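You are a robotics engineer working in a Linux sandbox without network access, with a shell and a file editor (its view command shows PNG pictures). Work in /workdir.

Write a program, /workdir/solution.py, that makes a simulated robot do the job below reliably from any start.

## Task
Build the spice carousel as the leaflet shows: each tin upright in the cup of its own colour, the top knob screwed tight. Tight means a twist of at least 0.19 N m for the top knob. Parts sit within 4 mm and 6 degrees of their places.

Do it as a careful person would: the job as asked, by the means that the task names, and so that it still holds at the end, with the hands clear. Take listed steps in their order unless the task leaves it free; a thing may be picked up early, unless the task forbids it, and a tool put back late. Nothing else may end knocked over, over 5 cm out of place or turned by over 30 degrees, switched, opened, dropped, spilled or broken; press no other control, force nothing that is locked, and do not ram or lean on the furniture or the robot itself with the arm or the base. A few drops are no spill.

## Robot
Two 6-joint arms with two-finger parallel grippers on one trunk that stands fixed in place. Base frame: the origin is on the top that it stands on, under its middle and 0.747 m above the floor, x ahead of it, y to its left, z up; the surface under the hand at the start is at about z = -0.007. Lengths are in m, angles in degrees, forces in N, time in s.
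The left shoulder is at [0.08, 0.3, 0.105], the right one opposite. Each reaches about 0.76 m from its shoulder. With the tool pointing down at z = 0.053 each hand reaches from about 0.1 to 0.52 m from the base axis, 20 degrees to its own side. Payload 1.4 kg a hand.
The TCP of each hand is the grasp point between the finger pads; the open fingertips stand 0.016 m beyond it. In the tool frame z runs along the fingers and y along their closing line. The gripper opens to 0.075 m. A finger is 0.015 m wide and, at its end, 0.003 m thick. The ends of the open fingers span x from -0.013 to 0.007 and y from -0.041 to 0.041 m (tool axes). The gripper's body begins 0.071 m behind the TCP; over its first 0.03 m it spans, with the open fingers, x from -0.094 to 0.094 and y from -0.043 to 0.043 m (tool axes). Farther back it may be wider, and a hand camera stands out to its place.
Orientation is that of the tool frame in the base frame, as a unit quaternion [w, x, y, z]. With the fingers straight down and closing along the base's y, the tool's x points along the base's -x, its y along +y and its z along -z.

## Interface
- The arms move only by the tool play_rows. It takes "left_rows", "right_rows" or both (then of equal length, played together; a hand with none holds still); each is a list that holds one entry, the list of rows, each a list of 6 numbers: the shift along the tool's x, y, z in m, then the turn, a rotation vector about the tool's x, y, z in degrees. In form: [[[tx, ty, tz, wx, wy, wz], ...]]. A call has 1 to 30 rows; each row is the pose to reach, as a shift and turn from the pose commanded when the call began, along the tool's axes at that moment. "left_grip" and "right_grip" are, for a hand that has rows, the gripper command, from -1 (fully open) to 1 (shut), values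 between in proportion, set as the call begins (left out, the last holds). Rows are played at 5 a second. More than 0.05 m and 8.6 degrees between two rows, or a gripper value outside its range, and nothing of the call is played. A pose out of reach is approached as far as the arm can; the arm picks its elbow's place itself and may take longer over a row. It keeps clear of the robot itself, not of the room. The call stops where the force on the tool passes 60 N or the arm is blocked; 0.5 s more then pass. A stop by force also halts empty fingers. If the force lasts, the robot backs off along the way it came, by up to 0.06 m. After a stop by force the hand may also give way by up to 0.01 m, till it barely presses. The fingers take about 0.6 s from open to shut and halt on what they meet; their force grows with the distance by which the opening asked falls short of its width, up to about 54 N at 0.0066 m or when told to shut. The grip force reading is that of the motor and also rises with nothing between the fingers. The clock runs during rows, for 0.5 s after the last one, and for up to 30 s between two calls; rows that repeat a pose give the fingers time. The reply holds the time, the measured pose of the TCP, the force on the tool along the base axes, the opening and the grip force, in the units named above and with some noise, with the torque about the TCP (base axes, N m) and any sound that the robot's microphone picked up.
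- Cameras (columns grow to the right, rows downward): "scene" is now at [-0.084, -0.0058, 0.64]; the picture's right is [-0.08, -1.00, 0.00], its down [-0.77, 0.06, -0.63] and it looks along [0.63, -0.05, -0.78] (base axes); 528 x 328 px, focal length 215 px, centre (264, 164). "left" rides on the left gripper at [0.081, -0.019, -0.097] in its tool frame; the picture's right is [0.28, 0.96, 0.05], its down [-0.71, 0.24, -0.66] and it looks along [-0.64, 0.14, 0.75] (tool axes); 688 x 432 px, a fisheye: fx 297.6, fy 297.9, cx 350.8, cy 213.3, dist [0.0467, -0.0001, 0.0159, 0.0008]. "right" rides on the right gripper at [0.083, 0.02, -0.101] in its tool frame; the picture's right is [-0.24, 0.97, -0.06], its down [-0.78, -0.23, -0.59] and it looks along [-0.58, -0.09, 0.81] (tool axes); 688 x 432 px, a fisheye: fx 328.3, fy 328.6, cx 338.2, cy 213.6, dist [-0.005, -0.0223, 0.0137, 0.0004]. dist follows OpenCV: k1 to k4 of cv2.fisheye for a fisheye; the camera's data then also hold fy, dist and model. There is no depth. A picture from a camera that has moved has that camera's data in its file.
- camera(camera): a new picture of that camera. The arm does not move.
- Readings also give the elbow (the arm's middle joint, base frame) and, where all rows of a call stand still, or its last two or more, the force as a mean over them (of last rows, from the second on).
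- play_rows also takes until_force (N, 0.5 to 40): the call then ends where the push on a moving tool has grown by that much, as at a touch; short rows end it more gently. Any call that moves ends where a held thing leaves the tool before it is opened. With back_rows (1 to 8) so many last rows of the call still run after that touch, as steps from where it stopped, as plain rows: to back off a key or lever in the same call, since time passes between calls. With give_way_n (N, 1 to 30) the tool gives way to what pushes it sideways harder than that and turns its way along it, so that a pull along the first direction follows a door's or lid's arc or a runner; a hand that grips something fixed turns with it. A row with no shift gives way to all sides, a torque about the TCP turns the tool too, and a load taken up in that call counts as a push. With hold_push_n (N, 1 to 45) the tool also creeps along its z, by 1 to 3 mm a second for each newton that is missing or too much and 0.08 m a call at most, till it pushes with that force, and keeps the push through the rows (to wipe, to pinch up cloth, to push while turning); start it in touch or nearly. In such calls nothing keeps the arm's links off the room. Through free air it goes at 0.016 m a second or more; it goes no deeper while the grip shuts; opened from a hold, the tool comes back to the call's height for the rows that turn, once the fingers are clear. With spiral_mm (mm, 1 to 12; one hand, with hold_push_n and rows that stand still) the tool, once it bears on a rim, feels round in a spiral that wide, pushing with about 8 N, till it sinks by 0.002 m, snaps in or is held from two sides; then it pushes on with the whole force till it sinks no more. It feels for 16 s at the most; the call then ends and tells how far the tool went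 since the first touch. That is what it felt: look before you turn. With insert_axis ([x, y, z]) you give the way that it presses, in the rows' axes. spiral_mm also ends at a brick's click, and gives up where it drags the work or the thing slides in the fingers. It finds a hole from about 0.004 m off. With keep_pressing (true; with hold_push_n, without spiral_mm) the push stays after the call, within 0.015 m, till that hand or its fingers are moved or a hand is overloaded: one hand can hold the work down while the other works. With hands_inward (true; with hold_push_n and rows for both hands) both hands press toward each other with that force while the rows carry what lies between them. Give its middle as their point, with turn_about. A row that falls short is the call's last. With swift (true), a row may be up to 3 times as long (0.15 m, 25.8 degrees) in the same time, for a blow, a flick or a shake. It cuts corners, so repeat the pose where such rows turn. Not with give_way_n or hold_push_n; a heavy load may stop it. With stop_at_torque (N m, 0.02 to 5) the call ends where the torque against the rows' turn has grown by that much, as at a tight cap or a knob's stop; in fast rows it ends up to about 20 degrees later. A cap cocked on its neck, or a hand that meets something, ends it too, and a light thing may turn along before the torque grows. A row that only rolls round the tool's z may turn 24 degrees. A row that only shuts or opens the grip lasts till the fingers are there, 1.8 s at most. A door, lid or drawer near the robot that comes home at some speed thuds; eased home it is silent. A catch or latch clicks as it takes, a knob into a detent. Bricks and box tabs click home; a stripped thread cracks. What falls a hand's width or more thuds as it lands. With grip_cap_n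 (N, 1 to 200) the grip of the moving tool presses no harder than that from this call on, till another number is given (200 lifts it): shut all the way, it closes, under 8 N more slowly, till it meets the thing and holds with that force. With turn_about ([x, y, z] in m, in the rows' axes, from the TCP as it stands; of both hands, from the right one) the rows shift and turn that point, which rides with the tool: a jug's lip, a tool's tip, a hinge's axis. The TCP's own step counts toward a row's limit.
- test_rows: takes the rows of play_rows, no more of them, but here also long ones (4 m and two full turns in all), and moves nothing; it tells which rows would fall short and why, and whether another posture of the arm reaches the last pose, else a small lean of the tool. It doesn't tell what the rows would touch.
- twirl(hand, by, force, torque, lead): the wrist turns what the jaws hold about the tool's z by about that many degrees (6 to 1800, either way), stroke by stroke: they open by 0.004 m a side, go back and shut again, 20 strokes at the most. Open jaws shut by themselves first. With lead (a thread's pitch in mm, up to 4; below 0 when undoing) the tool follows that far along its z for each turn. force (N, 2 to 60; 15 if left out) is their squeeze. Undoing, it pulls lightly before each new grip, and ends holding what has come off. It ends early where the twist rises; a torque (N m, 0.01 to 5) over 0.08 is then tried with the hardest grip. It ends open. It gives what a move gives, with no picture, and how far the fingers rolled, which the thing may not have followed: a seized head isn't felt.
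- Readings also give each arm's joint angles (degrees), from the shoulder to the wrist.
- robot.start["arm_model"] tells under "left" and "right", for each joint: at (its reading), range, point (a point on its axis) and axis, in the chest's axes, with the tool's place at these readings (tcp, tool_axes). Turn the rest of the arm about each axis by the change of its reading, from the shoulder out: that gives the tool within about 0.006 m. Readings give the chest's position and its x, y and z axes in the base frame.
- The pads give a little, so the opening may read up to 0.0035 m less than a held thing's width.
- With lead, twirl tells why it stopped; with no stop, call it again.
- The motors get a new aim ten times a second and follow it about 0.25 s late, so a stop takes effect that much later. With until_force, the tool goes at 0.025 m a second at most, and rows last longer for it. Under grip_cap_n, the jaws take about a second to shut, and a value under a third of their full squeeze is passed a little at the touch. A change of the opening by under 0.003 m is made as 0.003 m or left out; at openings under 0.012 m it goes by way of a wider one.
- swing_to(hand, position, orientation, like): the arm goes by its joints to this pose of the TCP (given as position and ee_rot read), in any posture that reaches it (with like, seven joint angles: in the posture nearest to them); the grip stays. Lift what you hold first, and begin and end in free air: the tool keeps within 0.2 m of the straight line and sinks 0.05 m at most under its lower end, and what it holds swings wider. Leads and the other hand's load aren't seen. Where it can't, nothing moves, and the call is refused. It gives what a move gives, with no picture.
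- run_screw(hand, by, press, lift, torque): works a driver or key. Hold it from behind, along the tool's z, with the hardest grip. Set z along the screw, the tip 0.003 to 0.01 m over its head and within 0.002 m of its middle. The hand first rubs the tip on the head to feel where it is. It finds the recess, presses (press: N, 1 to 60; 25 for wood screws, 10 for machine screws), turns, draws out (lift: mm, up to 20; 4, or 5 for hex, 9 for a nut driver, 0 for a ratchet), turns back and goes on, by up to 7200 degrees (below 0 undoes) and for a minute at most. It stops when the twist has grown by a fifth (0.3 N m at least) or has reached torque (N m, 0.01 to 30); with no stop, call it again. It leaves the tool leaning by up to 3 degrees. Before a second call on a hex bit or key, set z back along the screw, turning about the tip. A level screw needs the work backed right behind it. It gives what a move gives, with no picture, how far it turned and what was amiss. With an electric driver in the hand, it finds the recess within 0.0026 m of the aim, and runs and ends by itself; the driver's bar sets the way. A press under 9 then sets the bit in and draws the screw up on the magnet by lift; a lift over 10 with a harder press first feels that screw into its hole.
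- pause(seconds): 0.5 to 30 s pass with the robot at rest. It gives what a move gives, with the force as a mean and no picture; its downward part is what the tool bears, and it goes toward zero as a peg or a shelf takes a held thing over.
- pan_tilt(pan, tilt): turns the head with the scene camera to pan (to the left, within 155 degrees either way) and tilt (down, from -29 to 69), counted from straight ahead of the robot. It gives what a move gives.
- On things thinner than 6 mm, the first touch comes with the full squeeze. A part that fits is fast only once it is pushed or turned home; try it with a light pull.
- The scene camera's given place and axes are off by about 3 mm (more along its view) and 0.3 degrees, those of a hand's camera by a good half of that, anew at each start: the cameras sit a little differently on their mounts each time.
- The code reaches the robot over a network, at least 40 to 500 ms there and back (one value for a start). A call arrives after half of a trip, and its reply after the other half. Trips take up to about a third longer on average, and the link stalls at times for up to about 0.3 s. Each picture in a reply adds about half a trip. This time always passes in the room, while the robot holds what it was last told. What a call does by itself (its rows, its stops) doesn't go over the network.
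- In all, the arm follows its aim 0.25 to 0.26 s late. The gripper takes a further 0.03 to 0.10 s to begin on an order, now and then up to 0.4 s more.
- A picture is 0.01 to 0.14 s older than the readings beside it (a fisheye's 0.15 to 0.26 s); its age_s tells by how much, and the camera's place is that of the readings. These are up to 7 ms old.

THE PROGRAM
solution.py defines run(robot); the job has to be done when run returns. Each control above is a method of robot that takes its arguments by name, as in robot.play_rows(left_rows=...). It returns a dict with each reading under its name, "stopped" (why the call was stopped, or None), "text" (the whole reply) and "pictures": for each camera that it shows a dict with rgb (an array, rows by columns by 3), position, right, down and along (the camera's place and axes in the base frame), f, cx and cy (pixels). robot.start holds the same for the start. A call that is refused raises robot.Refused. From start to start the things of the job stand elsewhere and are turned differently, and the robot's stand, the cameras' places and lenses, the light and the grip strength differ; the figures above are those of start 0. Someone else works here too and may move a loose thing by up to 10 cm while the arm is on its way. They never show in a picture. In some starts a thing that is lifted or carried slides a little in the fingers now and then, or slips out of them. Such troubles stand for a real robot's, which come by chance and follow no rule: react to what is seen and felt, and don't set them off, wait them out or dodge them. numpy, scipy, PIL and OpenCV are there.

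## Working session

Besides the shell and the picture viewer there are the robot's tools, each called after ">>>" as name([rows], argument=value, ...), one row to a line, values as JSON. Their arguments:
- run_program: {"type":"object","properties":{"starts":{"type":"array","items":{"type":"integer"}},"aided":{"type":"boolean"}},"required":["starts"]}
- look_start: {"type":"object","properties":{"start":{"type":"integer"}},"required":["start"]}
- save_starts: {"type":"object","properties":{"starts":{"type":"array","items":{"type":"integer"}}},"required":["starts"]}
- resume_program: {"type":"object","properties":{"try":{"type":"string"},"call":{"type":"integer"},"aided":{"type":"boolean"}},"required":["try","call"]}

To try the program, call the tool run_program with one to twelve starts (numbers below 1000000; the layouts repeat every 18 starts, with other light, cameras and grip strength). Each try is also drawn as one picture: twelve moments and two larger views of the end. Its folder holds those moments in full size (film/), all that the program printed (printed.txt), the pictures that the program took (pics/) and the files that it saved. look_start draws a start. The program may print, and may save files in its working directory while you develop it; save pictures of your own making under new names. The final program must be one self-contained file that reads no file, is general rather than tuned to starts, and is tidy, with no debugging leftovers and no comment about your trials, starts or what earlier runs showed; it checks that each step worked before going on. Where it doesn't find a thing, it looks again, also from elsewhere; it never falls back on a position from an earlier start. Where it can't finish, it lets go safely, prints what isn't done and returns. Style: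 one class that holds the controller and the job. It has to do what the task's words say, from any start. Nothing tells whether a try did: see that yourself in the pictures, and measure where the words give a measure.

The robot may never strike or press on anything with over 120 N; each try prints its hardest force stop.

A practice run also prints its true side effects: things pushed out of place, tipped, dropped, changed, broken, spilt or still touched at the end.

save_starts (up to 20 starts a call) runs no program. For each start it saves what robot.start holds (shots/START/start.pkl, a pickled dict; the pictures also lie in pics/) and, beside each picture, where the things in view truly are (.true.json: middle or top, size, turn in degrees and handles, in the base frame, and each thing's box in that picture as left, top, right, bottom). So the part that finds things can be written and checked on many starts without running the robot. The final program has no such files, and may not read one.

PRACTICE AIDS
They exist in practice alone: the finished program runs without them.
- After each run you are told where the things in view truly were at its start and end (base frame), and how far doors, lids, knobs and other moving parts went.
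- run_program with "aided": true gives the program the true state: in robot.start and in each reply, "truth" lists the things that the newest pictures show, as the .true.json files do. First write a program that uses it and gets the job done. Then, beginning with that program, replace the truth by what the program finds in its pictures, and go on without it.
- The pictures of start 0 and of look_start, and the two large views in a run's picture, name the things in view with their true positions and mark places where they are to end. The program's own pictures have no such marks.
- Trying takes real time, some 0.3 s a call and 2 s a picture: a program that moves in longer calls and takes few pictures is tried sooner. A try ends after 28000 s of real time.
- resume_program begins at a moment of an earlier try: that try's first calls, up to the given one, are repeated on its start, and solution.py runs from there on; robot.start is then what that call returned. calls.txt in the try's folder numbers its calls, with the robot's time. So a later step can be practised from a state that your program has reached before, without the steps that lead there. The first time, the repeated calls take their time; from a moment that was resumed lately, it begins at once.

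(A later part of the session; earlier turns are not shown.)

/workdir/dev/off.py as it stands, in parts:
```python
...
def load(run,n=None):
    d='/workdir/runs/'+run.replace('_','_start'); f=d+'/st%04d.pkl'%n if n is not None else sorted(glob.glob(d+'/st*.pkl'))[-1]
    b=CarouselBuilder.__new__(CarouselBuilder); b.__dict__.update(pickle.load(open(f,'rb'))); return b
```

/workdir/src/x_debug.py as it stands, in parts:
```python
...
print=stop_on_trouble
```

```bash
cd /workdir && python - <<'E'
import pickle,re
L=pickle.load(open(f'runs/032_start57/log.pkl','rb'))
for i in (77,78,79,84,94): print(i,L[i][0],[l for l in L[i][2]['text'].split('\n') if not re.match('(left|right)_|chest|head|time',l)])
E
python dev/lg.py 032_54+032_58+032_67 43 | sed -E 's/ s\.[0-9]+#[0-9]+//g; s/pick //; s/ d[0-9]+( d[0-9]+){3,}( d[0-9]+)/ ..\2/g' | cut -c1-420
```

```text
77 play_rows ["left joints allow a turn about the tool's z of: [130.0, -140.0]"]
78 play_rows ["left joints allow a turn about the tool's z of: [130.0, -130.0]"]
79 play_rows ["left hand out of reach, approached as far as the arm can: row 18 (row 18: the arm would meet the robot's body; short by 0.002 m and 5.0 degrees)", "left joints allow a turn about the tool's z of: [120.0, -120.0]"]
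84 play_rows ["left joints allow a turn about the tool's z of: [130.0, -140.0]"]
94 play_rows ["left joints allow a turn about the tool's z of: [70.0, -10.0]"]
=== 032_54 inspL inspL
51 left ball race (99 146 13)(-40 32 0) | 62 ins(385 197 30)(-20 32 -0) c9(1 -1)t1 d8 d10~3 d11~6 d28~3 d50 <84 lean (386 197 171)(-20 56 0) (0.0)> d49 d49~3 d63~3 d88 d88~3 d102~3 d128 d127~3 d139~3 d162 d162~3 d171~3 d183~3 d184 tg(l base T) off(-0.6 0.0 -0.3)3.1
103 left cumin (481 110 43)(-20 22 0) <115 set_down left cumin> c2(-274.3 -296.2)t1
126 left ginger (325 83 43)(-40 12 0) <137 set_down left ginger> c2(-240.2 -57.7)t1
148 left small turntable (477 341 42)(10 12 0) <159 set_down left small turntable> c2(-226 334)t0
170 left large turntable (410 572 25)(40 46 0) | 182 ins(387 198 53)(-20 46 0) c4(1 1)t0 d-1 c4(4 0)t0 d-1 c4(-1 1)t0 .. d51 <214 lean (384 198 172)(-20 55 0) (0.0)> d52 d57~3 d71~3 d90 d92~3 d103~3 d123 d123~3 d134~3 d153 d154~3 d162~3 d172~3 d172 tg(l base F) tg(l base F) off(-0.1 0.0 -0.6)0.1
233 left paprika (220 -108 43)(-70 22 0) | 244 ins(389 271 77)(-10 22 -0) c9(-2.7 -0.5)t1 d3 c7(0.6 -1.6)t1 d6 d12 off(-0.5 -0.8 -0.1)0.6
273 left cinnamon (465 20 43)(-30 22 0) | 284 ins(375 124 78)(-10 22 0) c6(-0.3 1.5)t1 d7 d11 off(-0.2 0.5 0.1)0.6
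300 left turmeric (139 67 43)(-70 12 0) | 311 ins(322 239 78)(40 12 -0) c8(-1.2 -0.4)t1 d5 d11 off(-0.5 -1.9 0.5)1.9
329 left poppy (381 -12 43)(-40 22 0) | 346 ins(442 155 80)(-10 22 -0) c9(0.2 1.4)t1 d4 c8(0.2 -0.6)t1 d8 d12 off(-0.5 -0.8 -0.1)0.9
376 right oregano (288 -287 43)(-10 38 0) | 391 ins(314 168 78)(50 38 -0) c3(-1.5 1.1)t1 d8 d10 off(-0.4 0.0 0.5)0.6
404 left garlic (334 -190 43)(-60 38 0) | 420 ins(449 225 78)(-70 38 -0) c8(-0.5 3.3)t1 d2 c4(0.5 -0.7)t1 d5 d11 off(0.1 -0.6 0.0)0.6
445 left spacer (295 -67 46)(-40 46 0) | 456 ins(383 198 111)(-20 46 -0) c4(1 0)t1 d-0 tg(l base F) tg(l base F) c2(2 0)t4 d-1 tg(l base F) tg(l base F) c3(-3 0)t5 d8 d11~3 d24~3 d41 d42~3 d51 d50 <482 lean (378 199 195)(-20 51 1) (0.0)> d53~3 d63~3 d78 d78~3 d85~6 d105~3 d124 d125~3 d133~6 d137~6 d137 tg(l base T) off(-0.0 0.1 0.2)0.4
499 left small turntable (160 531 42)(70 42 0) | 513 ins(382 198 162)(-20 42 0) c9(1 -1)t1 d7 d12~3 d28 d28~3 d39~3 d60 <532 lean (382 198 190)(-20 43 0) (0.0)> d61~3 d73~3 d81~3 d81 off(0.2 0.2 0.4)0.2
541 left cumin (239 9 43)(-60 30 0) | 552 ins(392 149 168)(-60 30 -0) c9(-1.5 1.2)t1 d6 d12 off(-0.1 -0.4 -0.4)0.6
571 left pepper (228 149 43)(-40 30 0) | 583 ins(373 247 169)(-50 30 -0) c4(-1.6 1.8)t1 d8 d12 off(0.1 -0.7 -0.6)1.1
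597 left sumac (459 -133 43)(-50 46 0) | 612 ins(433 209 169)(10 46 0) tg(l small T) c8(-1.1 0.6)t3 d4 tg(l small T) c3(1.9 4.6)t4 d0 c6(-2.3 1.4)t4 d6 d10 tg(l small T) off(-0.8 -2.3 0.9)0.9
645 left ginger (201 250 43)(10 30 0) | 656 ins(334 186 169)(10 30 -0) c4(-0.7 -0.4)t1 d10 off(-1.2 -0.4 0.2)0.1
669 left collar (346 -91 12)(-50 34 0) | 680 ins(382 198 185)(-30 34 -0) tg(l base T) c3(0 2)t0 d9 d11~3 d11~6 d11~9 d26~9 d26~12 d27~15 d28~18 d31~21 d34~21 d34 d21 d26 tg(l base F) tg(l base F) off(-0.1 0.7 0.3)1.0
704 right knob (579 -130 25)(20 30 0) tg(s base F) <720 set_down right knob> tg(s base F) c2(117 -331)t3
731 left knob (500 -131 25)(-40 44 0) | 745 ins(381 198 211)(-20 44 0) tg(l base T) c3(0 0)t4 d2 tg(l base T) c5(2 -2)t2 d-1 tg(l base T) c5(-1 0)t2 d2 tg(l base T) c4(1 0)t1 d-0 tg(l base T) c4(-2 -3)t0 d-0 tg(l base T) c5(-1 1)t0 d2 d5 <793 0.04 -0.03 0.02 0.03 0.0 0.01 0.0 0.04 0.0 -0.01 -0.01 0.0 -0.02 0.04 0.02 0.01 0.01 -0.01 0.02 -0.02 -0.03 -0.02 0.0 !! STOP stopped in row 12 (left > T[0.15 0.11 0.1 0.33 0.29
=== 032_58 inspR inspR
54 right ball race (190 285 13)(80 44 0) | 65 ins(304 118 29)(60 44 0) c9(0 1)t0 d9 d10~3 d11~6 d12~9 d17~12 d68 d66 <89 lean (304 117 140)(60 55 0) (0.0)> d66 d66~3 d89 d88~3 d107 d107~3 d126 d125~3 d137~3 d157 d157~3 d168~3 d178~3 d178 tg(r base T) off(0.3 0.4 -1.2)1.6
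108 right cinnamon (324 -3 43)(50 12 0) <119 set_down right cinnamon> c2(-121.1 -585.8)t2
130 right sumac (178 103 43)(70 12 0) <141 set_down right sumac> c2(-329.6 -215)t1 inspL inspL
164 left large turntable (240 542 25)(50 46 0) | 175 ins(301 113 53)(-40 46 -0) c9(-1 1)t0 .. d51 <198 lean (302 112 166)(-40 56 -0) (0.0)> .. d165 off(-0.9 0.7 0.8)0.3
216 right paprika (198 -355 43)(-70 38 0) | 230 ins(366 138 78)(100 38 0) c3(-0.3 0.5)t1 d10 off(0.2 -2.3 0.4)1.4
243 left cinnamon (141 -108 43)(-80 12 0) | 259 ins(234 87 76)(-70 12 0) c4(0.3 1.5)t1 d8 d11 off(0.1 1.1 0.2)1.6
273 left turmeric (421 -130 43)(-50 38 0) | 285 ins(312 183 76)(-10 38 0) c4(0.9 1.8)t1 d8 off(1.0 -0.0 0.1)0.9
298 right poppy (335 -237 43)(60 30 0) | 312 ins(288 42 75)(90 30 0) c4(-0.9 -0.8)t1 d6 d11 off(-0.3 -1.3 0.3)1.6
326 left oregano (147 7 43)(-70 12 0) | 340 ins(245 156 76)(50 12 0) c6(-0.7 -0.8)t1 d0 c8(1.3 2.2)t1 d5 d10 off(0.3 -1.6 0.9)1.5
367 left garlic (423 16 43)(-40 12 0) | 378 ins(357 66 79)(-70 12 0) c8(-0.5 -0.3)t2 d8 d10 off(0.0 -0.8 0.1)0.9
396 left spacer (234 -175 46)(-70 46 0) | 407 ins(301 113 108)(-40 46 0) tg(l base F) tg(l base F) c5(0 0)t1 d8 d11~3 d11~6 d12~9 d32~6 d61 d55 <423 lean (302 112 177)(-40 47 0) (0.0)> .. d129 off(0.2 0.2 0.2)0.1
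436 left small turntable (422 282 42)(0 42 0) | 447 ins(301 113 158)(-40 42 0) c3(0 -1)t1 .. d50 <460 lean (301 112 184)(-40 43 0) (0.0)> d60 d69 d77 off(-0.5 0.3 -0.1)0.6
467 right cumin (467 -196 43)(10 30 0) | 481 ins(315 65 162)(80 30 -0) c3(-0.1 0.3)t0 d8 off(-0.2 -2.7 0.3)1.5
493 right pepper (486 -53 43)(30 38 0) | 504 ins(286 157 162)(90 38 -0) c9(-0.9 0.7)t0 d10 off(-0.2 -0.9 0.5)1.4
522 left sumac (119 109 43)(-50 22 0) | 537 ins(347 125 165)(0 22 0) c5(-1.3 1.9)t1 d7 d10 off(0.7 -0.9 0.1)0.4
552 left ginger (247 -64 43)(-60 38 0) | 563 ins(254 97 162)(0 38 0) c5(0.3 1.1)t0 d8 d10 off(0.4 -0.1 0.2)0.3
578 left collar (426 160 12)(-110 40 0) | 589 ins(299 110 180)(-20 40 -0) tg(l base T) c4(-1 -1)t1 d9 d11~3 d11~6 d12~9 d26~9 d26~12 d29~12 d30~12 d30 d24 tg(l base T) off(-0.1 0.2 0.2)0.7
611 left knob (328 -183 25)(-60 38 0) | 625 ins(300 113 206)(-40 38 -0) tg(l base T) c7(0 0)t0 d1 tg(l base T) c5(0 -1)t0 d1 tg(l base T) c3(-2 1)t1 d3 d4 <653 -0.01 -0.05 -0.04 -0.04 -0.02 0.01 -0.02 -0.03 0.0 -0.03 -0.01 0.0 -0.05 -0.02 -0.05 -0.02 0.0 0.02 0.02 !! STOP stopped in row 13 (left hand): the to> T[0.18 0.12 0.12 0.11 0.11 0.16 0.12 0.2 0.17 0.45 0.5 ] <784 review knob> inspL inspL <792 The carousel is 
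=== 032_67 inspL inspL
51 left ball race (220 284 13)(50 44 0) | 62 ins(338 191 29)(-20 44 -0) c3(1 -1)t0 d10 d10~3 d10~6 d17~9 d26~9 d35~9 d45~9 d54 d52 <82 lean (338 191 150)(-20 55 -0) (0.0)> d52 d53~3 d55~6 d61~9 d70~9 d80~9 d89~9 d98~9 d106~9 d115~9 d124~9 d133~9 d141~9 d148~12 d163~12 d179~9 d179 tg(l base T) off(-0.1 -0.0 0.1)1.1
104 left small turntable (460 320 42)(0 12 0) <116 set_down left small turntable> c2(-96 359)t0
127 left large turntable (478 531 25)(30 46 0) <132 !! STOP stopped in row 8 (left hand): the held thing left the tool; the commanded pose is now the measured one> <132 stopped in row 8 (left hand): the held thing left the tool; the commanded pose is now the measured one> <140 the large turntable is not in the hand>
150 left large turntable (468 525 25)(33 40 0) | 161 ins(337 192 52)(-37 40 0) tg(s pepper F) c8(1 0)t0 d5 d10~3 d11~6 d11~9 d32~6 d60 d60 <184 lean (338 191 152)(-37 55 0) (0.0)> .. d160 tg(l base F) tg(l base F) off(-0.0 0.0 0.0)0.6
200 left paprika (155 -266 43)(-110 46 0) | 211 ins(398 225 78)(-90 46 0) c3(0.9 2.3)t2 d8 off(-0.2 1.3 0.3)0.5
223 left cinnamon (237 389 43)(40 12 0) | 234 ins(277 157 76)(-90 11 -0) c3(0.1 0.7)t2 d8 off(0.1 0.8 -0.2)0.3
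246 left turmeric (353 -100 43)(-50 30 0) | 258 ins(339 260 73)(-80 30 -0) c8(0 0.6)t1 d4 c4(1 -0.4)t1 d8 off(0.5 0.3 -0.2)0.4
282 left poppy (272 24 43)(-50 12 0) | 293 ins(338 121 75)(-30 12 0) c7(0 1.4)t1 d6 d10 off(-0.2 0.1 0.2)0.0
310 left oregano (442 -33 43)(-40 30 0) | 322 ins(277 225 74)(-40 30 0) c3(-0.9 0.3)t1 d8 off(-1.6 0.2 0.5)0.8
334 left garlic (428 33 43)(-30 22 0) | 345 ins(396 156 74)(0 22 0) c9(-0.1 0.7)t2 d1 c3(1.9 -0.3)t1 d7 d11 off(-0.2 -0.6 0.5)0.2
370 left spacer (177 -22 46)(-70 46 0) | 381 ins(338 191 108)(-20 46 0) c3(0 1)t6 d0 c2(0 -1)t0 d0 c2(-2 1)t0 .. d47 <404 lean (335 190 184)(-20 51 1) (0.0)> .. d127 off(0.1 0.3 0.6)0.4
419 left small turntable (240 550 42)(50 42 0) | 430 ins(337 190 154)(-20 42 -0) c6(0 -1)t1 d-0 c2(2 -2)t0 d0 c3(-2 0)t1 .. d50 <457 lean (335 191 178)(-20 43 0) (0.0)> d60 d69 d76 tg(l base T) off(0.2 0.1 0.2)0.2
464 left cumin (360 12 43)(-40 22 0) | 475 ins(343 144 160)(-50 22 -0) c3(0.6 0.6)t1 d9 off(-0.4 0.7 -0.1)0.3
487 left pepper (494 143 43)(30 30 0) | 499 ins(330 237 160)(-60 30 0) c9(0.4 -0.6)t1 d8 off(-1.7 0.9 0.1)1.8
517 left sumac (429 -114 43)(-50 38 0) | 528 ins(383 198 160)(10 38 0) c4(0.5 0.8)t0 d9 off(-0.7 -0.6 0.1)1.0
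541 left ginger (211 145 43)(10 30 0) | 552 ins(291 183 161)(10 30 0) c4(-0.5 1.2)t1 d8 d11 off(0.0 -0.3 -0.1)0.3
566 left collar (494 221 12)(-60 40 0) | 577 ins(338 190 175)(-30 40 -0) c6(1 -1)t0 d-0 c4(4 -1)t1 d-0 c2(0 -1)t0 d7 d16 d24 tg(l base T) off(-0.4 -0.5 -0.2)0.5
606 left knob (71 -81 25)(-170 44 0) | 617 ins(337 189 200)(-20 44 -0) c3 d5 d9 <628 -0.03 -0.03 -0.02 0.03 -0.04 -0.03 -0.03 0.0 0.01 -0.03 -0.05 0.04 -0.03 0.06 -0.03 !! STOP stopped in row 7 (left hand): the torque grew by the amoun> T[0.18 0.14 0.15 0.14 0.17 0.16 0.19 0.24 0.23 0.21 0.28 0.17 0.16 0.22 0.26 0.28 0.31 0.33 ] <742 review knob> inspL inspL <750 The carousel is built.> <750 END real 1950 sim 1429 cp
```

```bash
cd /workdir && wc -l src/*.py && cat src/a_head.py src/a_shapes.py src/b_init.py
```

```text
  211 src/a_head.py
  154 src/a_shapes.py
   52 src/b_init.py
  133 src/c_motion.py
  234 src/d_track.py
  161 src/e_find.py
  142 src/f_plan.py
  316 src/g_hand.py
  157 src/h_job.py
   86 src/x_debug.py
 1646 total
"""Builds the spice carousel.

One Kalman filter holds the places of all parts, their common size and the errors of arms and
cameras. Every picture updates it by fitting the parts' outlines. All poses are 4 x 4 matrices in
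the robot's base axes with z = 0 on the table. An "aim" is a pose of a hand, given as
(x, y, z, yaw, pitch, bank) of the point between its pads; pitch leans the fingers outward.
"""
from types import SimpleNamespace

import cv2
import numpy as np
from numpy.linalg import inv, norm
from scipy import ndimage
from scipy.linalg import block_diag
from scipy.optimize import linear_sum_assignment
from scipy.spatial.transform import Rotation

MM = 0.001
DEG = np.pi / 180


def shift(offset):
    offset = np.asarray(offset, float)
    pose = np.tile(np.eye(4), offset.shape[:-1] + (1, 1))
    pose[..., :3, 3] = offset
    return pose


def turn(axis, angle):
    pose = np.tile(np.eye(4), np.shape(angle) + (1, 1))
    i, j = (axis + 1) % 3, (axis + 2) % 3
    pose[..., i, i] = pose[..., j, j] = np.cos(angle)
    pose[..., j, i] = np.sin(angle)
    pose[..., i, j] = -np.sin(angle)
    return pose


def nudge(step):
    """The pose of a shift and a rotation vector."""
    pose = shift(step[..., :3])
    pose[..., :3, :3] = Rotation.from_rotvec(step[..., 3:]).as_matrix()
    return pose


def step_of(pose):
    return np.concatenate([pose[..., :3, 3], Rotation.from_matrix(pose[..., :3, :3]).as_rotvec()], -1)


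def moved(pose, points):
    return points @ np.swapaxes(pose[..., :3, :3], -1, -2) + pose[..., None, :3, 3]


def adjoint(pose):
    """Takes a small step in the axes of a pose to the same step in the outer axes."""
    axes = pose[:3, :3]
    return np.block([[axes, np.cross(pose[:3, 3], axes.T).T], [np.zeros((3, 3)), axes]])


def wrap(angle):
    return (angle + np.pi) % (2 * np.pi) - np.pi


def ring(count):
    angle = np.arange(count) * 2 * np.pi / count
    return np.c_[np.cos(angle), np.sin(angle), np.zeros(count)]


def grid(*axes):
    return np.stack(np.meshgrid(*axes, indexing="ij"), -1).reshape(-1, len(axes))


def spread(across, along, tilt, spin):
    """Standard deviations of a pose, from mm and degrees."""
    return np.array([across * MM, across * MM, along * MM, tilt * DEG, tilt * DEG, spin * DEG])


def raised(aim, height):
    return aim + np.multiply.outer(height, [0, 0, 1, 0, 0, 0])


# ---------------------------------------------------------------- the robot

SHOULDER = np.array([0.06, 0.3, 0.105])
LINKS = [((0, 0, 0), 2), ((0.02, 0, 0), 1), ((0, 0, 0.264), 1), ((0.245, 0, 0.06), 1),
         ((0.074, 0, 0), 2), ((0, 0, 0), 0)]
TOOL = turn(1, 90 * DEG) @ shift([0.044, 0, 0.1663])
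PAD = shift([0, 0, 0.008])
FULL_OPENING = 0.075
STIFFNESS = np.array([80, 80, 80, 10, 10, 10])  # of the joints, in N m per radian


def chain(angles):
    """Poses of the six joints and of the tool, from the shoulder."""
    poses = [np.eye(4)]
    for k, (offset, axis) in enumerate(LINKS):
        poses.append(poses[-1] @ shift(offset) @ turn(axis, angles[..., k]))
    return poses[1:] + [poses[-1] @ TOOL]


def joint_angles(tool):
    """Inverse of chain; NaN where the pose is out of reach."""
    wrist = tool @ inv(TOOL)
    x, y, z = np.moveaxis(wrist[..., :3, 3], -1, 0)
    swing = np.arctan2(y, x)
    axes = turn(2, -swing) @ wrist
    dip = np.arctan2(-axes[..., 2, 0], axes[..., 0, 0])
    out, up = np.hypot(x, y) - 0.02 - 0.074 * np.cos(dip), z + 0.074 * np.sin(dip)
    span, upper, fore = np.hypot(out, up), 0.264, np.hypot(0.245, 0.06)
    with np.errstate(invalid="ignore"):
        lean = np.arctan2(out, up) - np.arccos((upper ** 2 + span ** 2 - fore ** 2) / (2 * upper * span))
    elbow = np.arctan2(0.06, 0.245) - np.arctan2(up - upper * np.cos(lean), out - upper * np.sin(lean)) - lean
    return np.stack([swing, lean, elbow, dip - lean - elbow, np.arcsin(np.clip(axes[..., 1, 0], -1, 1)),
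                     np.arctan2(-axes[..., 1, 2], axes[..., 1, 1])], -1)


def tool_pose(aim):
    return (shift(aim[..., :3]) @ turn(2, aim[..., 3]) @ turn(0, aim[..., 5])
            @ turn(1, np.pi - aim[..., 4]) @ inv(PAD))


def aim_of(tool):
    closing = tool[:3, 1]
    yaw, bank = np.arctan2(-closing[0], closing[1]), np.arcsin(closing[2])
    ahead = (turn(0, -bank) @ turn(2, -yaw) @ tool)[:3, 2]
    return np.r_[(tool @ PAD)[:3, 3], yaw, np.arctan2(ahead[0], -ahead[2]), bank]


def holding(grip, point, yaw):
    """The aims with these yaws that hold a part upright on a point. A grip is an aim in the part's frame."""
    aims = np.tile(grip, np.shape(yaw) + (1,))
    aims[..., :3], aims[..., 3] = point + turn(2, yaw - grip[3])[..., :3, :3] @ grip[:3], yaw
    return aims


def hand_balls(opening, camera):
    """Balls (x, y, z, radius) that fill fingers, gripper body and camera, in the tool frame."""
    balls = []
    for z in (14.5, 10, 5, -1, -8, -16, -25, -35, -46, -59):
        radius = min(1.5 + 0.16 * (14.5 - z), 12)
        far = np.interp(z, (-55, -40, 16), (-94, -55, -6))
        for x in np.linspace(far + radius, 7 - radius, 5):
            balls += [(x, side * (opening / 2 / MM + radius), z, radius) for side in (-1, 1)]
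    balls += [(x, y, -87, 17) for x in (-78, -56, -34, -12) for y in (-28, 0, 28)]
    balls += [(-88, y, -77, 8) for y in range(-24, 25, 12)]
    balls += [(-44, 0, z, 35) for z in (-120, -150, -180)]
    x, y, z = camera / MM
    balls += [(x * share, y * share, -121, 9) for share in (0, 0.2, 0.4, 0.6, 0.8)]
    return np.array(balls + [(x + 9, y, z - 11, 21)]) * MM


FINGER_BALLS = slice(100)
UPPER_ARM = np.array([(0, 0, z, radius) for z, radius in (
    (0, 50), (60, 45), (90, 36), (120, 36), (160, 36), (200, 36), (264, 56))]) * MM
FOREARM = np.array([(0.04, 0, 0.04, 0.055)] + [(x, 0, 0.06, 0.04) for x in np.linspace(0.08, 0.245, 5)])
WRIST = np.array([(0.005, 0, 0, 0.052), (0.074, 0, 0.01, 0.04), (0.03, 0, 0.05, 0.04), (0.074, 0, 0.07, 0.045)])
MAST = np.array([(-0.27 * z, 0, z, 0.04) for z in np.arange(0, 0.6, 0.04)])
# Foot of the mast, shoulders and their plates as upright cylinders (x, y, radius, height).
STAND = [(0, 0, 0.055, 0.1)] + [
    (0.06, side * y, 0.05, height) for side in (-1, 1)
    for y, height in ((0.23, 0.025), (0.3, 0.11), (0.37, 0.025))]

# ---------------------------------------------------------------- the parts

# Colours of the parts, in a picture where the table has the brightness GROUND.
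GROUND = 90
COLOURS = {
    "paprika": (186, 66, 51), "turmeric": (207, 178, 56), "oregano": (71, 134, 61), "cinnamon": (122, 80, 48),
    "poppy": (59, 99, 163), "garlic": (211, 209, 201), "cumin": (225, 127, 49), "sumac": (104, 59, 133),
    "pepper": (39, 39, 34), "ginger": (214, 132, 151), "base": (38, 38, 35), "ball race": (152, 150, 136),
    "large turntable": (145, 110, 45), "small turntable": (145, 110, 45), "spacer": (105, 79, 54),
    "collar": (159, 134, 68), "knob": (87, 63, 39)}
# Each turntable's cups, anticlockwise from above, and the radius they stand on.
CUPS = {"large turntable": (("paprika", "turmeric", "oregano", "cinnamon", "poppy", "garlic"), 75),
        "small turntable": (("cumin", "sumac", "pepper", "ginger"), 51)}
DISC, CUP_HEIGHT = 6, 11.7
TINS = CUPS["large turntable"][0] + CUPS["small turntable"][0]


def cup_places(turntable):
    names, radius = CUPS[turntable]
    return dict(zip(names, ring(len(names)) * radius + [0, 0, DISC]))


def turntable_solids(name, radius, height):
    return [((0, 0), [(radius, 0), (radius, DISC)]), ((0, 0), [(14, DISC), (14, height), (5.3, height)])] + [
        (place[:2], [(25.55, DISC), (25.55, DISC + CUP_HEIGHT)]) for place in cup_places(name).values()]


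# Each kind of part as turned solids: (axis, profile of (radius, height)), in mm at the nominal size.
SOLIDS = {
    "base": [((0, 0), [(74.7, 0), (74.7, 12), (68, 13), (30, 17)]), ((0, 0), [(4.9, 18), (4.9, 192.5)]),
             ((0, 0), [(3.6, 192.5), (3.6, 204.5)])],
    "ball race": [((0, 0), [(23.8, 0), (23.8, 11.8), (5.2, 11.8)])],
    "large turntable": turntable_solids("large turntable", 103.8, 36),
    "spacer": [((0, 0), [(14.8, 0), (14.8, 55.6), (5.2, 55.6)])],
    "small turntable": turntable_solids("small turntable", 79.8, 56),
    "collar": [((0, 0), [(11.85, 0), (11.85, 11.7), (5.3, 11.7)])],
    "knob": [((0, 0), [(11.8, 0), (11.8, 12)]),
             ((0, 0), [(11.8, 12.5), (17.8, 17), (17.8, 28), (15.6, 31.8), (9, 33.3)])],
    "tin": [((0, 0), [(21.7, 0), (21.7, 33.6), (21.7, 54.5)])]}
# The parts that go on the post, and how high their feet come to lie (mm).
STACK = {"ball race": 18, "large turntable": 30, "spacer": 66, "small turntable": 122, "collar": 178, "knob": 192.5}
# The leaflet's order. Tins go in by opposite pairs, which keeps their turntable level.
ORDER = ("ball race", "large turntable", "paprika", "cinnamon", "turmeric", "poppy", "oregano", "garlic",
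         "spacer", "small turntable", "cumin", "pepper", "sumac", "ginger", "collar", "knob")
# How each kind is held: height of the pads and width there (mm), squeeze (N), pitches to place it with (degrees).
GRIPS = {
    "ball race": (13, 48, 50, (44, 38, 32)), "large turntable": (25, 28, 50, (46, 40, 34)),
    "spacer": (46, 30, 45, (46, 52, 42)), "small turntable": (42, 28, 50, (42, 48, 37)),
    "collar": (12.5, 24, 40, (34, 40, 29)), "knob": (25, 35, 30, (38, 44, 33)),
    "tin": (43, 43.4, 25, (12, 0, 22, 30, 38, 46))}


def edge_model(solids):
    """Points on all rims (place, tangent, normals of both faces) and on all flanks of these solids."""
    rims, flanks = [], []
    for axis, profile in solids:
        profile = np.array(profile, float)
        faces = np.diff(np.vstack([(0, profile[0, 1]), profile, (0, profile[-1, 1])]), axis=0)
        normals = faces[:, ::-1] * [1, -1] / norm(faces, axis=1)[:, None]
        for k, (radius, z) in enumerate(profile):
            bend = normals[k] @ normals[k + 1]
            for out in ring(int(np.clip(1.7 * radius, 16, 64))):
                rims.append([*(out * radius + [*axis, z]) * MM, -out[1], out[0], 0, not 0.3 < bend < 0.9999,
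                             *out[:2] * normals[k, 0], normals[k, 1], *out[:2] * normals[k + 1, 0], normals[k + 1, 1]])
            if k and profile[k - 1, 0] == radius:
                heights = np.linspace(profile[k - 1, 1], z, min(int(faces[k, 1] / 3), 30) + 1)[1:-1]
                flanks += [(*axis, height, side * radius) for height in heights for side in (-1, 1)]
    return np.array(rims), np.array(flanks) * MM


def cylinders(solids, inner):
    """The cylinders (x, y, radius, foot, top) inside or around these solids."""
    result = []
    for axis, profile in solids:
        widest = max(radius for radius, _ in profile)
        heights = [z for radius, z in profile if radius == widest or not inner]
        result.append((*axis, widest, min(heights), max(heights)))
    return np.array(result) * MM


def shape_of(solids):
    rims, flanks = edge_model(solids)
    hull = cylinders(solids, False)
    shell = np.vstack([ring(int(r / 0.002) + 3) * r + [x, y, z] for x, y, radius, foot, top in hull
                       for r in np.arange(radius, 0, -0.018) for z in (foot, top)])
    return SimpleNamespace(rims=rims, flanks=flanks, core=cylinders(solids, True), hull=hull, shell=shell,
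                           radius=hull[:, 2].max(), height=hull[:, 4].max())


SHAPES = {kind: shape_of(solids) for kind, solids in SOLIDS.items()}
ROUND_SHAPES = {kind: shape_of(solids[:2]) for kind, solids in SOLIDS.items()}


def behind(eye, points, solids, slack):
    """Which points these cylinders, grown by the slack, hide from the eye."""
    ray = (points - eye)[:, None]
    start = eye[:2] - solids[:, :2]
    a, b = (ray[..., :2] ** 2).sum(-1) + 1e-12, (ray[..., :2] * start).sum(-1)
    half = np.sqrt(np.maximum(b ** 2 - a * ((start ** 2).sum(-1) - (solids[:, 2] + slack) ** 2), 0))
    ends = [(z - eye[2]) / (ray[..., 2] + 1e-12) for z in (solids[:, 3] - slack, solids[:, 4] + slack)]
    enter = np.maximum(np.maximum((-b - half) / a, np.minimum(*ends)), 0)
    leave = np.minimum(np.minimum((-b + half) / a, np.maximum(*ends)), 1)
    return (enter < leave).any(1)


def outline(shape, eye):
    """Points and tangents of the edges that a part shows to an eye, in the part's own frame."""
    rims, flanks = shape.rims, shape.flanks
    sight = eye - rims[:, :3]
    sight /= norm(sight, axis=1)[:, None]
    lower, upper = (sight * rims[:, 7:10]).sum(1), (sight * rims[:, 10:13]).sum(1)
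    rims = rims[(lower * upper < 0) | (rims[:, 6] > 0) & (lower > 0.15) & (upper > 0.15)]
    sight = eye[:2] - flanks[:, :2]
    radius = abs(flanks[:, 3])
    angle = (np.arctan2(sight[:, 1], sight[:, 0])
             + np.sign(flanks[:, 3]) * np.arccos(np.minimum(radius / norm(sight, axis=1), 1)))
    sides = flanks[:, :3] + radius[:, None] * np.c_[np.cos(angle), np.sin(angle), 0 * angle]
    sides = sides[norm(sight, axis=1) > radius + 0.15 * abs(eye[2])]
    points = np.vstack([rims[:, :3], sides])
    tangents = np.vstack([rims[:, 3:6], np.tile([0, 0, 1], (len(sides), 1))])
    seen = ~behind(eye, points, shape.core, -0.5 * MM)
    return points[seen], tangents[seen]


# ---------------------------------------------------------------- pictures


def camera_pose(picture):
    pose = shift(picture["position"])
    pose[:3, :3] = Rotation.from_matrix(np.c_[picture["right"], picture["down"], picture["along"]]).as_matrix()
    return pose


def pixels(view, points):
    picture = view.picture
    local = (points - view.pose[:3, 3]) @ view.pose[:3, :3]
    if "dist" in picture:
        off = np.hypot(local[..., 0], local[..., 1]) + 1e-12
        angle = np.arctan2(off, local[..., 2])
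        scale = angle * np.polyval([*picture["dist"][::-1], 1], np.minimum(angle ** 2, 2)) / off
    else:
        scale = 1 / np.maximum(local[..., 2], 1e-3)
    focal = picture["f"], picture.get("fy", picture["f"])
    return local[..., :2] * scale[..., None] * focal + (picture["cx"] - 0.5, picture["cy"] - 0.5)


def pixels_and_normals(view, points, tangents):
    at = pixels(view, points)
    along = pixels(view, points + 0.1 * MM * tangents) - at
    return at, along[..., ::-1] * [1, -1] / (norm(along, axis=-1, keepdims=True) + 1e-12)


def sample(image, at):
    """Values of an image at these pixels, zero outside."""
    flat = at.reshape(-1, 2).astype(np.float32)
    rows = np.pad(flat, ((0, 512 - len(flat) % 512), (0, 0))).reshape(-1, 512, 2)
    values = cv2.remap(image, rows, None, cv2.INTER_LINEAR)
    return values.reshape((-1,) + image.shape[2:])[:len(flat)].reshape(at.shape[:-1] + image.shape[2:])


def grain_of(rgb):
    """The direction of the edge at each pixel, as a doubled angle, of length 0 (none) to 1 (clear)."""
    image = cv2.GaussianBlur(np.log(rgb + 30), (0, 0), 0.7)
    dx, dy = cv2.Scharr(image, -1, 1, 0) / 32, cv2.Scharr(image, -1, 0, 1) / 32
    strength = (dx ** 2 + dy ** 2).sum(2)
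    floor = 5 * np.median(strength) + 0.015 ** 2
    return np.dstack([(dx ** 2 - dy ** 2).sum(2), 2 * (dx * dy).sum(2)]) / (strength + floor)[..., None]


def agreement(grain, at, normals):
    """1 where the picture has an edge with this normal, about 0 in clutter or on plain ground."""
    found = sample(grain, at)
    nx, ny = normals[..., 0], normals[..., 1]
    return found[..., 0] * (nx ** 2 - ny ** 2) + found[..., 1] * 2 * nx * ny


def nearest_edges(view, at, normals, reach):
    """How far along each normal the picture's edge lies, and how much it can be trusted."""
    offsets = np.arange(-reach - 1.5, reach + 1.6, 0.5)
    line = at[:, None] + offsets[:, None] * normals[:, None]
    aside = normals[:, None, ::-1] * [1, -1]
    values = sum(sample(view.rgb, line + k * aside) for k in (-1, 0, 1)) / 3
    contrast, offsets = norm(values[:, 4:] - values[:, :-4], axis=2), offsets[3:-3]
    before, middle, after = contrast[:, :-2], contrast[:, 1:-1], contrast[:, 2:]
    peaks = middle * (middle >= before) * (middle > after)
    best = np.arange(len(at)), (np.sqrt(peaks) * np.exp(-(offsets / reach) ** 2)).argmax(1)
    bulge = np.maximum(2 * middle[best] - before[best] - after[best], 1e-6)
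    offset = offsets[best[1]] + np.clip(0.25 * (after[best] - before[best]) / bulge, -0.25, 0.25)
    trust = np.maximum(agreement(view.grain, at + offset[:, None] * normals, normals), 0) ** 2
    return offset, trust * peaks[best] / (peaks[best] + 15)


def tint(rgb, ground):
    """Two coordinates of hue and saturation, and the brightness against the table's."""
    rgb = np.asarray(rgb) + 6.0
    red, green, blue = np.moveaxis(rgb / rgb.sum(-1, keepdims=True), -1, 0)
    return np.stack([red - green, (red + green - 2 * blue) / 3 ** 0.5, np.log(rgb.mean(-1) / (ground + 6))], -1)


def colour_misfit(view, rgb, name):
    """How many standard deviations these colours lie from the colour of a part."""
    wanted = tint(COLOURS[name], GROUND)
    error = (tint(rgb, view.ground.mean()) - wanted) @ turn(2, np.arctan2(wanted[1], wanted[0]))[:3, :3]
    return norm(error / (norm(wanted[:2]) * np.array([0.28, 0.07, 0]) + [0.04, 0.035, 0.25]), axis=-1)


class CarouselBuilder:
    SIZE, LIFT = 0, 1  # in the state: the parts' common size; the height of the base frame over the table
    PLAY = spread(0.5, 0.5, 0.15, 0.2)  # what the model of an arm's errors leaves over
    SLIP = np.array([MM, 0.3 * MM, MM, 0.6 * DEG, 2.5 * DEG, 0.6 * DEG])  # how a part shifts between the pads
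    EDGE_NOISE = 0.35  # pixels
    SURPRISE = 45  # chi-square beyond which a fit is not believed
    MATCH = 0.42  # edge agreement from which a part counts as seen
    FOUND = 0.36  # edge agreement, less colour misfit, from which a lost part counts as found
    FLEX = 0.5 * MM  # how far each newton of push bends a hand up beyond its readings
    SLACK = 0.014  # how much wider than a part the jaws open
    HOVER = 0.07  # height over its grip from which a hand comes down on a part
    TIGHT = 0.33  # N m as read; the margin over the 0.19 asked for covers the joints' friction
    YAWS = np.arange(-180, 180, 10) * DEG
    MAP = np.arange(-0.14, 0.9, 0.01), np.arange(-0.85, 1.0, 0.01)  # cells that cover the reach of the arms

    def __init__(self, robot):
        self.robot = robot
        self.random = np.random.default_rng(0)
        self.setbacks, self.tight = 0, False
        self.state, self.cov = np.zeros(0), np.zeros((0, 0))
        self.add_states([0.045, 0.005])
        self.state[:] = 1, 0.005
        self.head = SimpleNamespace(name="scene", lens=self.add_states(spread(3, 5, 0.3, 0.3)),
                                    play=self.add_states(self.PLAY))
        self.arms = self.left, self.right = self.new_arm("left", 1), self.new_arm("right", -1)
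        self.parts = {name: SimpleNamespace(name=name, kind="tin" if name in TINS else name, pose=None, holder=None,
                                            done=False, tries=0, index=self.add_states(np.zeros(6))) for name in COLOURS}
        self.base = self.parts["base"]
        self.votes = np.zeros([len(axis) for axis in self.MAP])
        self.table, self.front = self.votes == 0, np.full(len(self.MAP[1]), 9.0)
        self.read(robot.start)
        for arm in self.arms:
            arm.mount = inv(arm.shoulder @ chain(arm.angles)[6]) @ camera_pose(robot.start["pictures"][arm.name])
            arm.looked = arm.angles

    def add_states(self, deviations):
        index = slice(len(self.state), len(self.state) + len(deviations))
        self.state = np.pad(self.state, (0, len(deviations)))
        self.cov = np.pad(self.cov, (0, len(deviations)))
        self.cov[index, index] = np.diag(np.square(deviations))
        return index

    def new_arm(self, name, side):
        errors = [[1, 1, 1.2, 1.5, 1.5, 2.5], [0.3, 0.4, 0.5, 0.7, 0.8, 0.5], [0, 0.05, 0.08, 0.3, 0, 0]]
        return SimpleNamespace(
            name=name, side=side, aligned=False, parked=False, post_seen_at=np.zeros(3), barred=[],
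            shoulder=shift(SHOULDER * [1, side, 1]),
            limits=np.array([[-145, -88, -66, -88, -88, -118], [145, 118, 85, 88, 88, 118]]) * DEG,
            root=self.add_states(spread(3, 3, 0.9, 0)), errors=self.add_states(np.ravel(errors) * DEG),
            lens=self.add_states(spread(1.5, 2, 0.2, 0.2)), play=self.add_states(self.PLAY))
```

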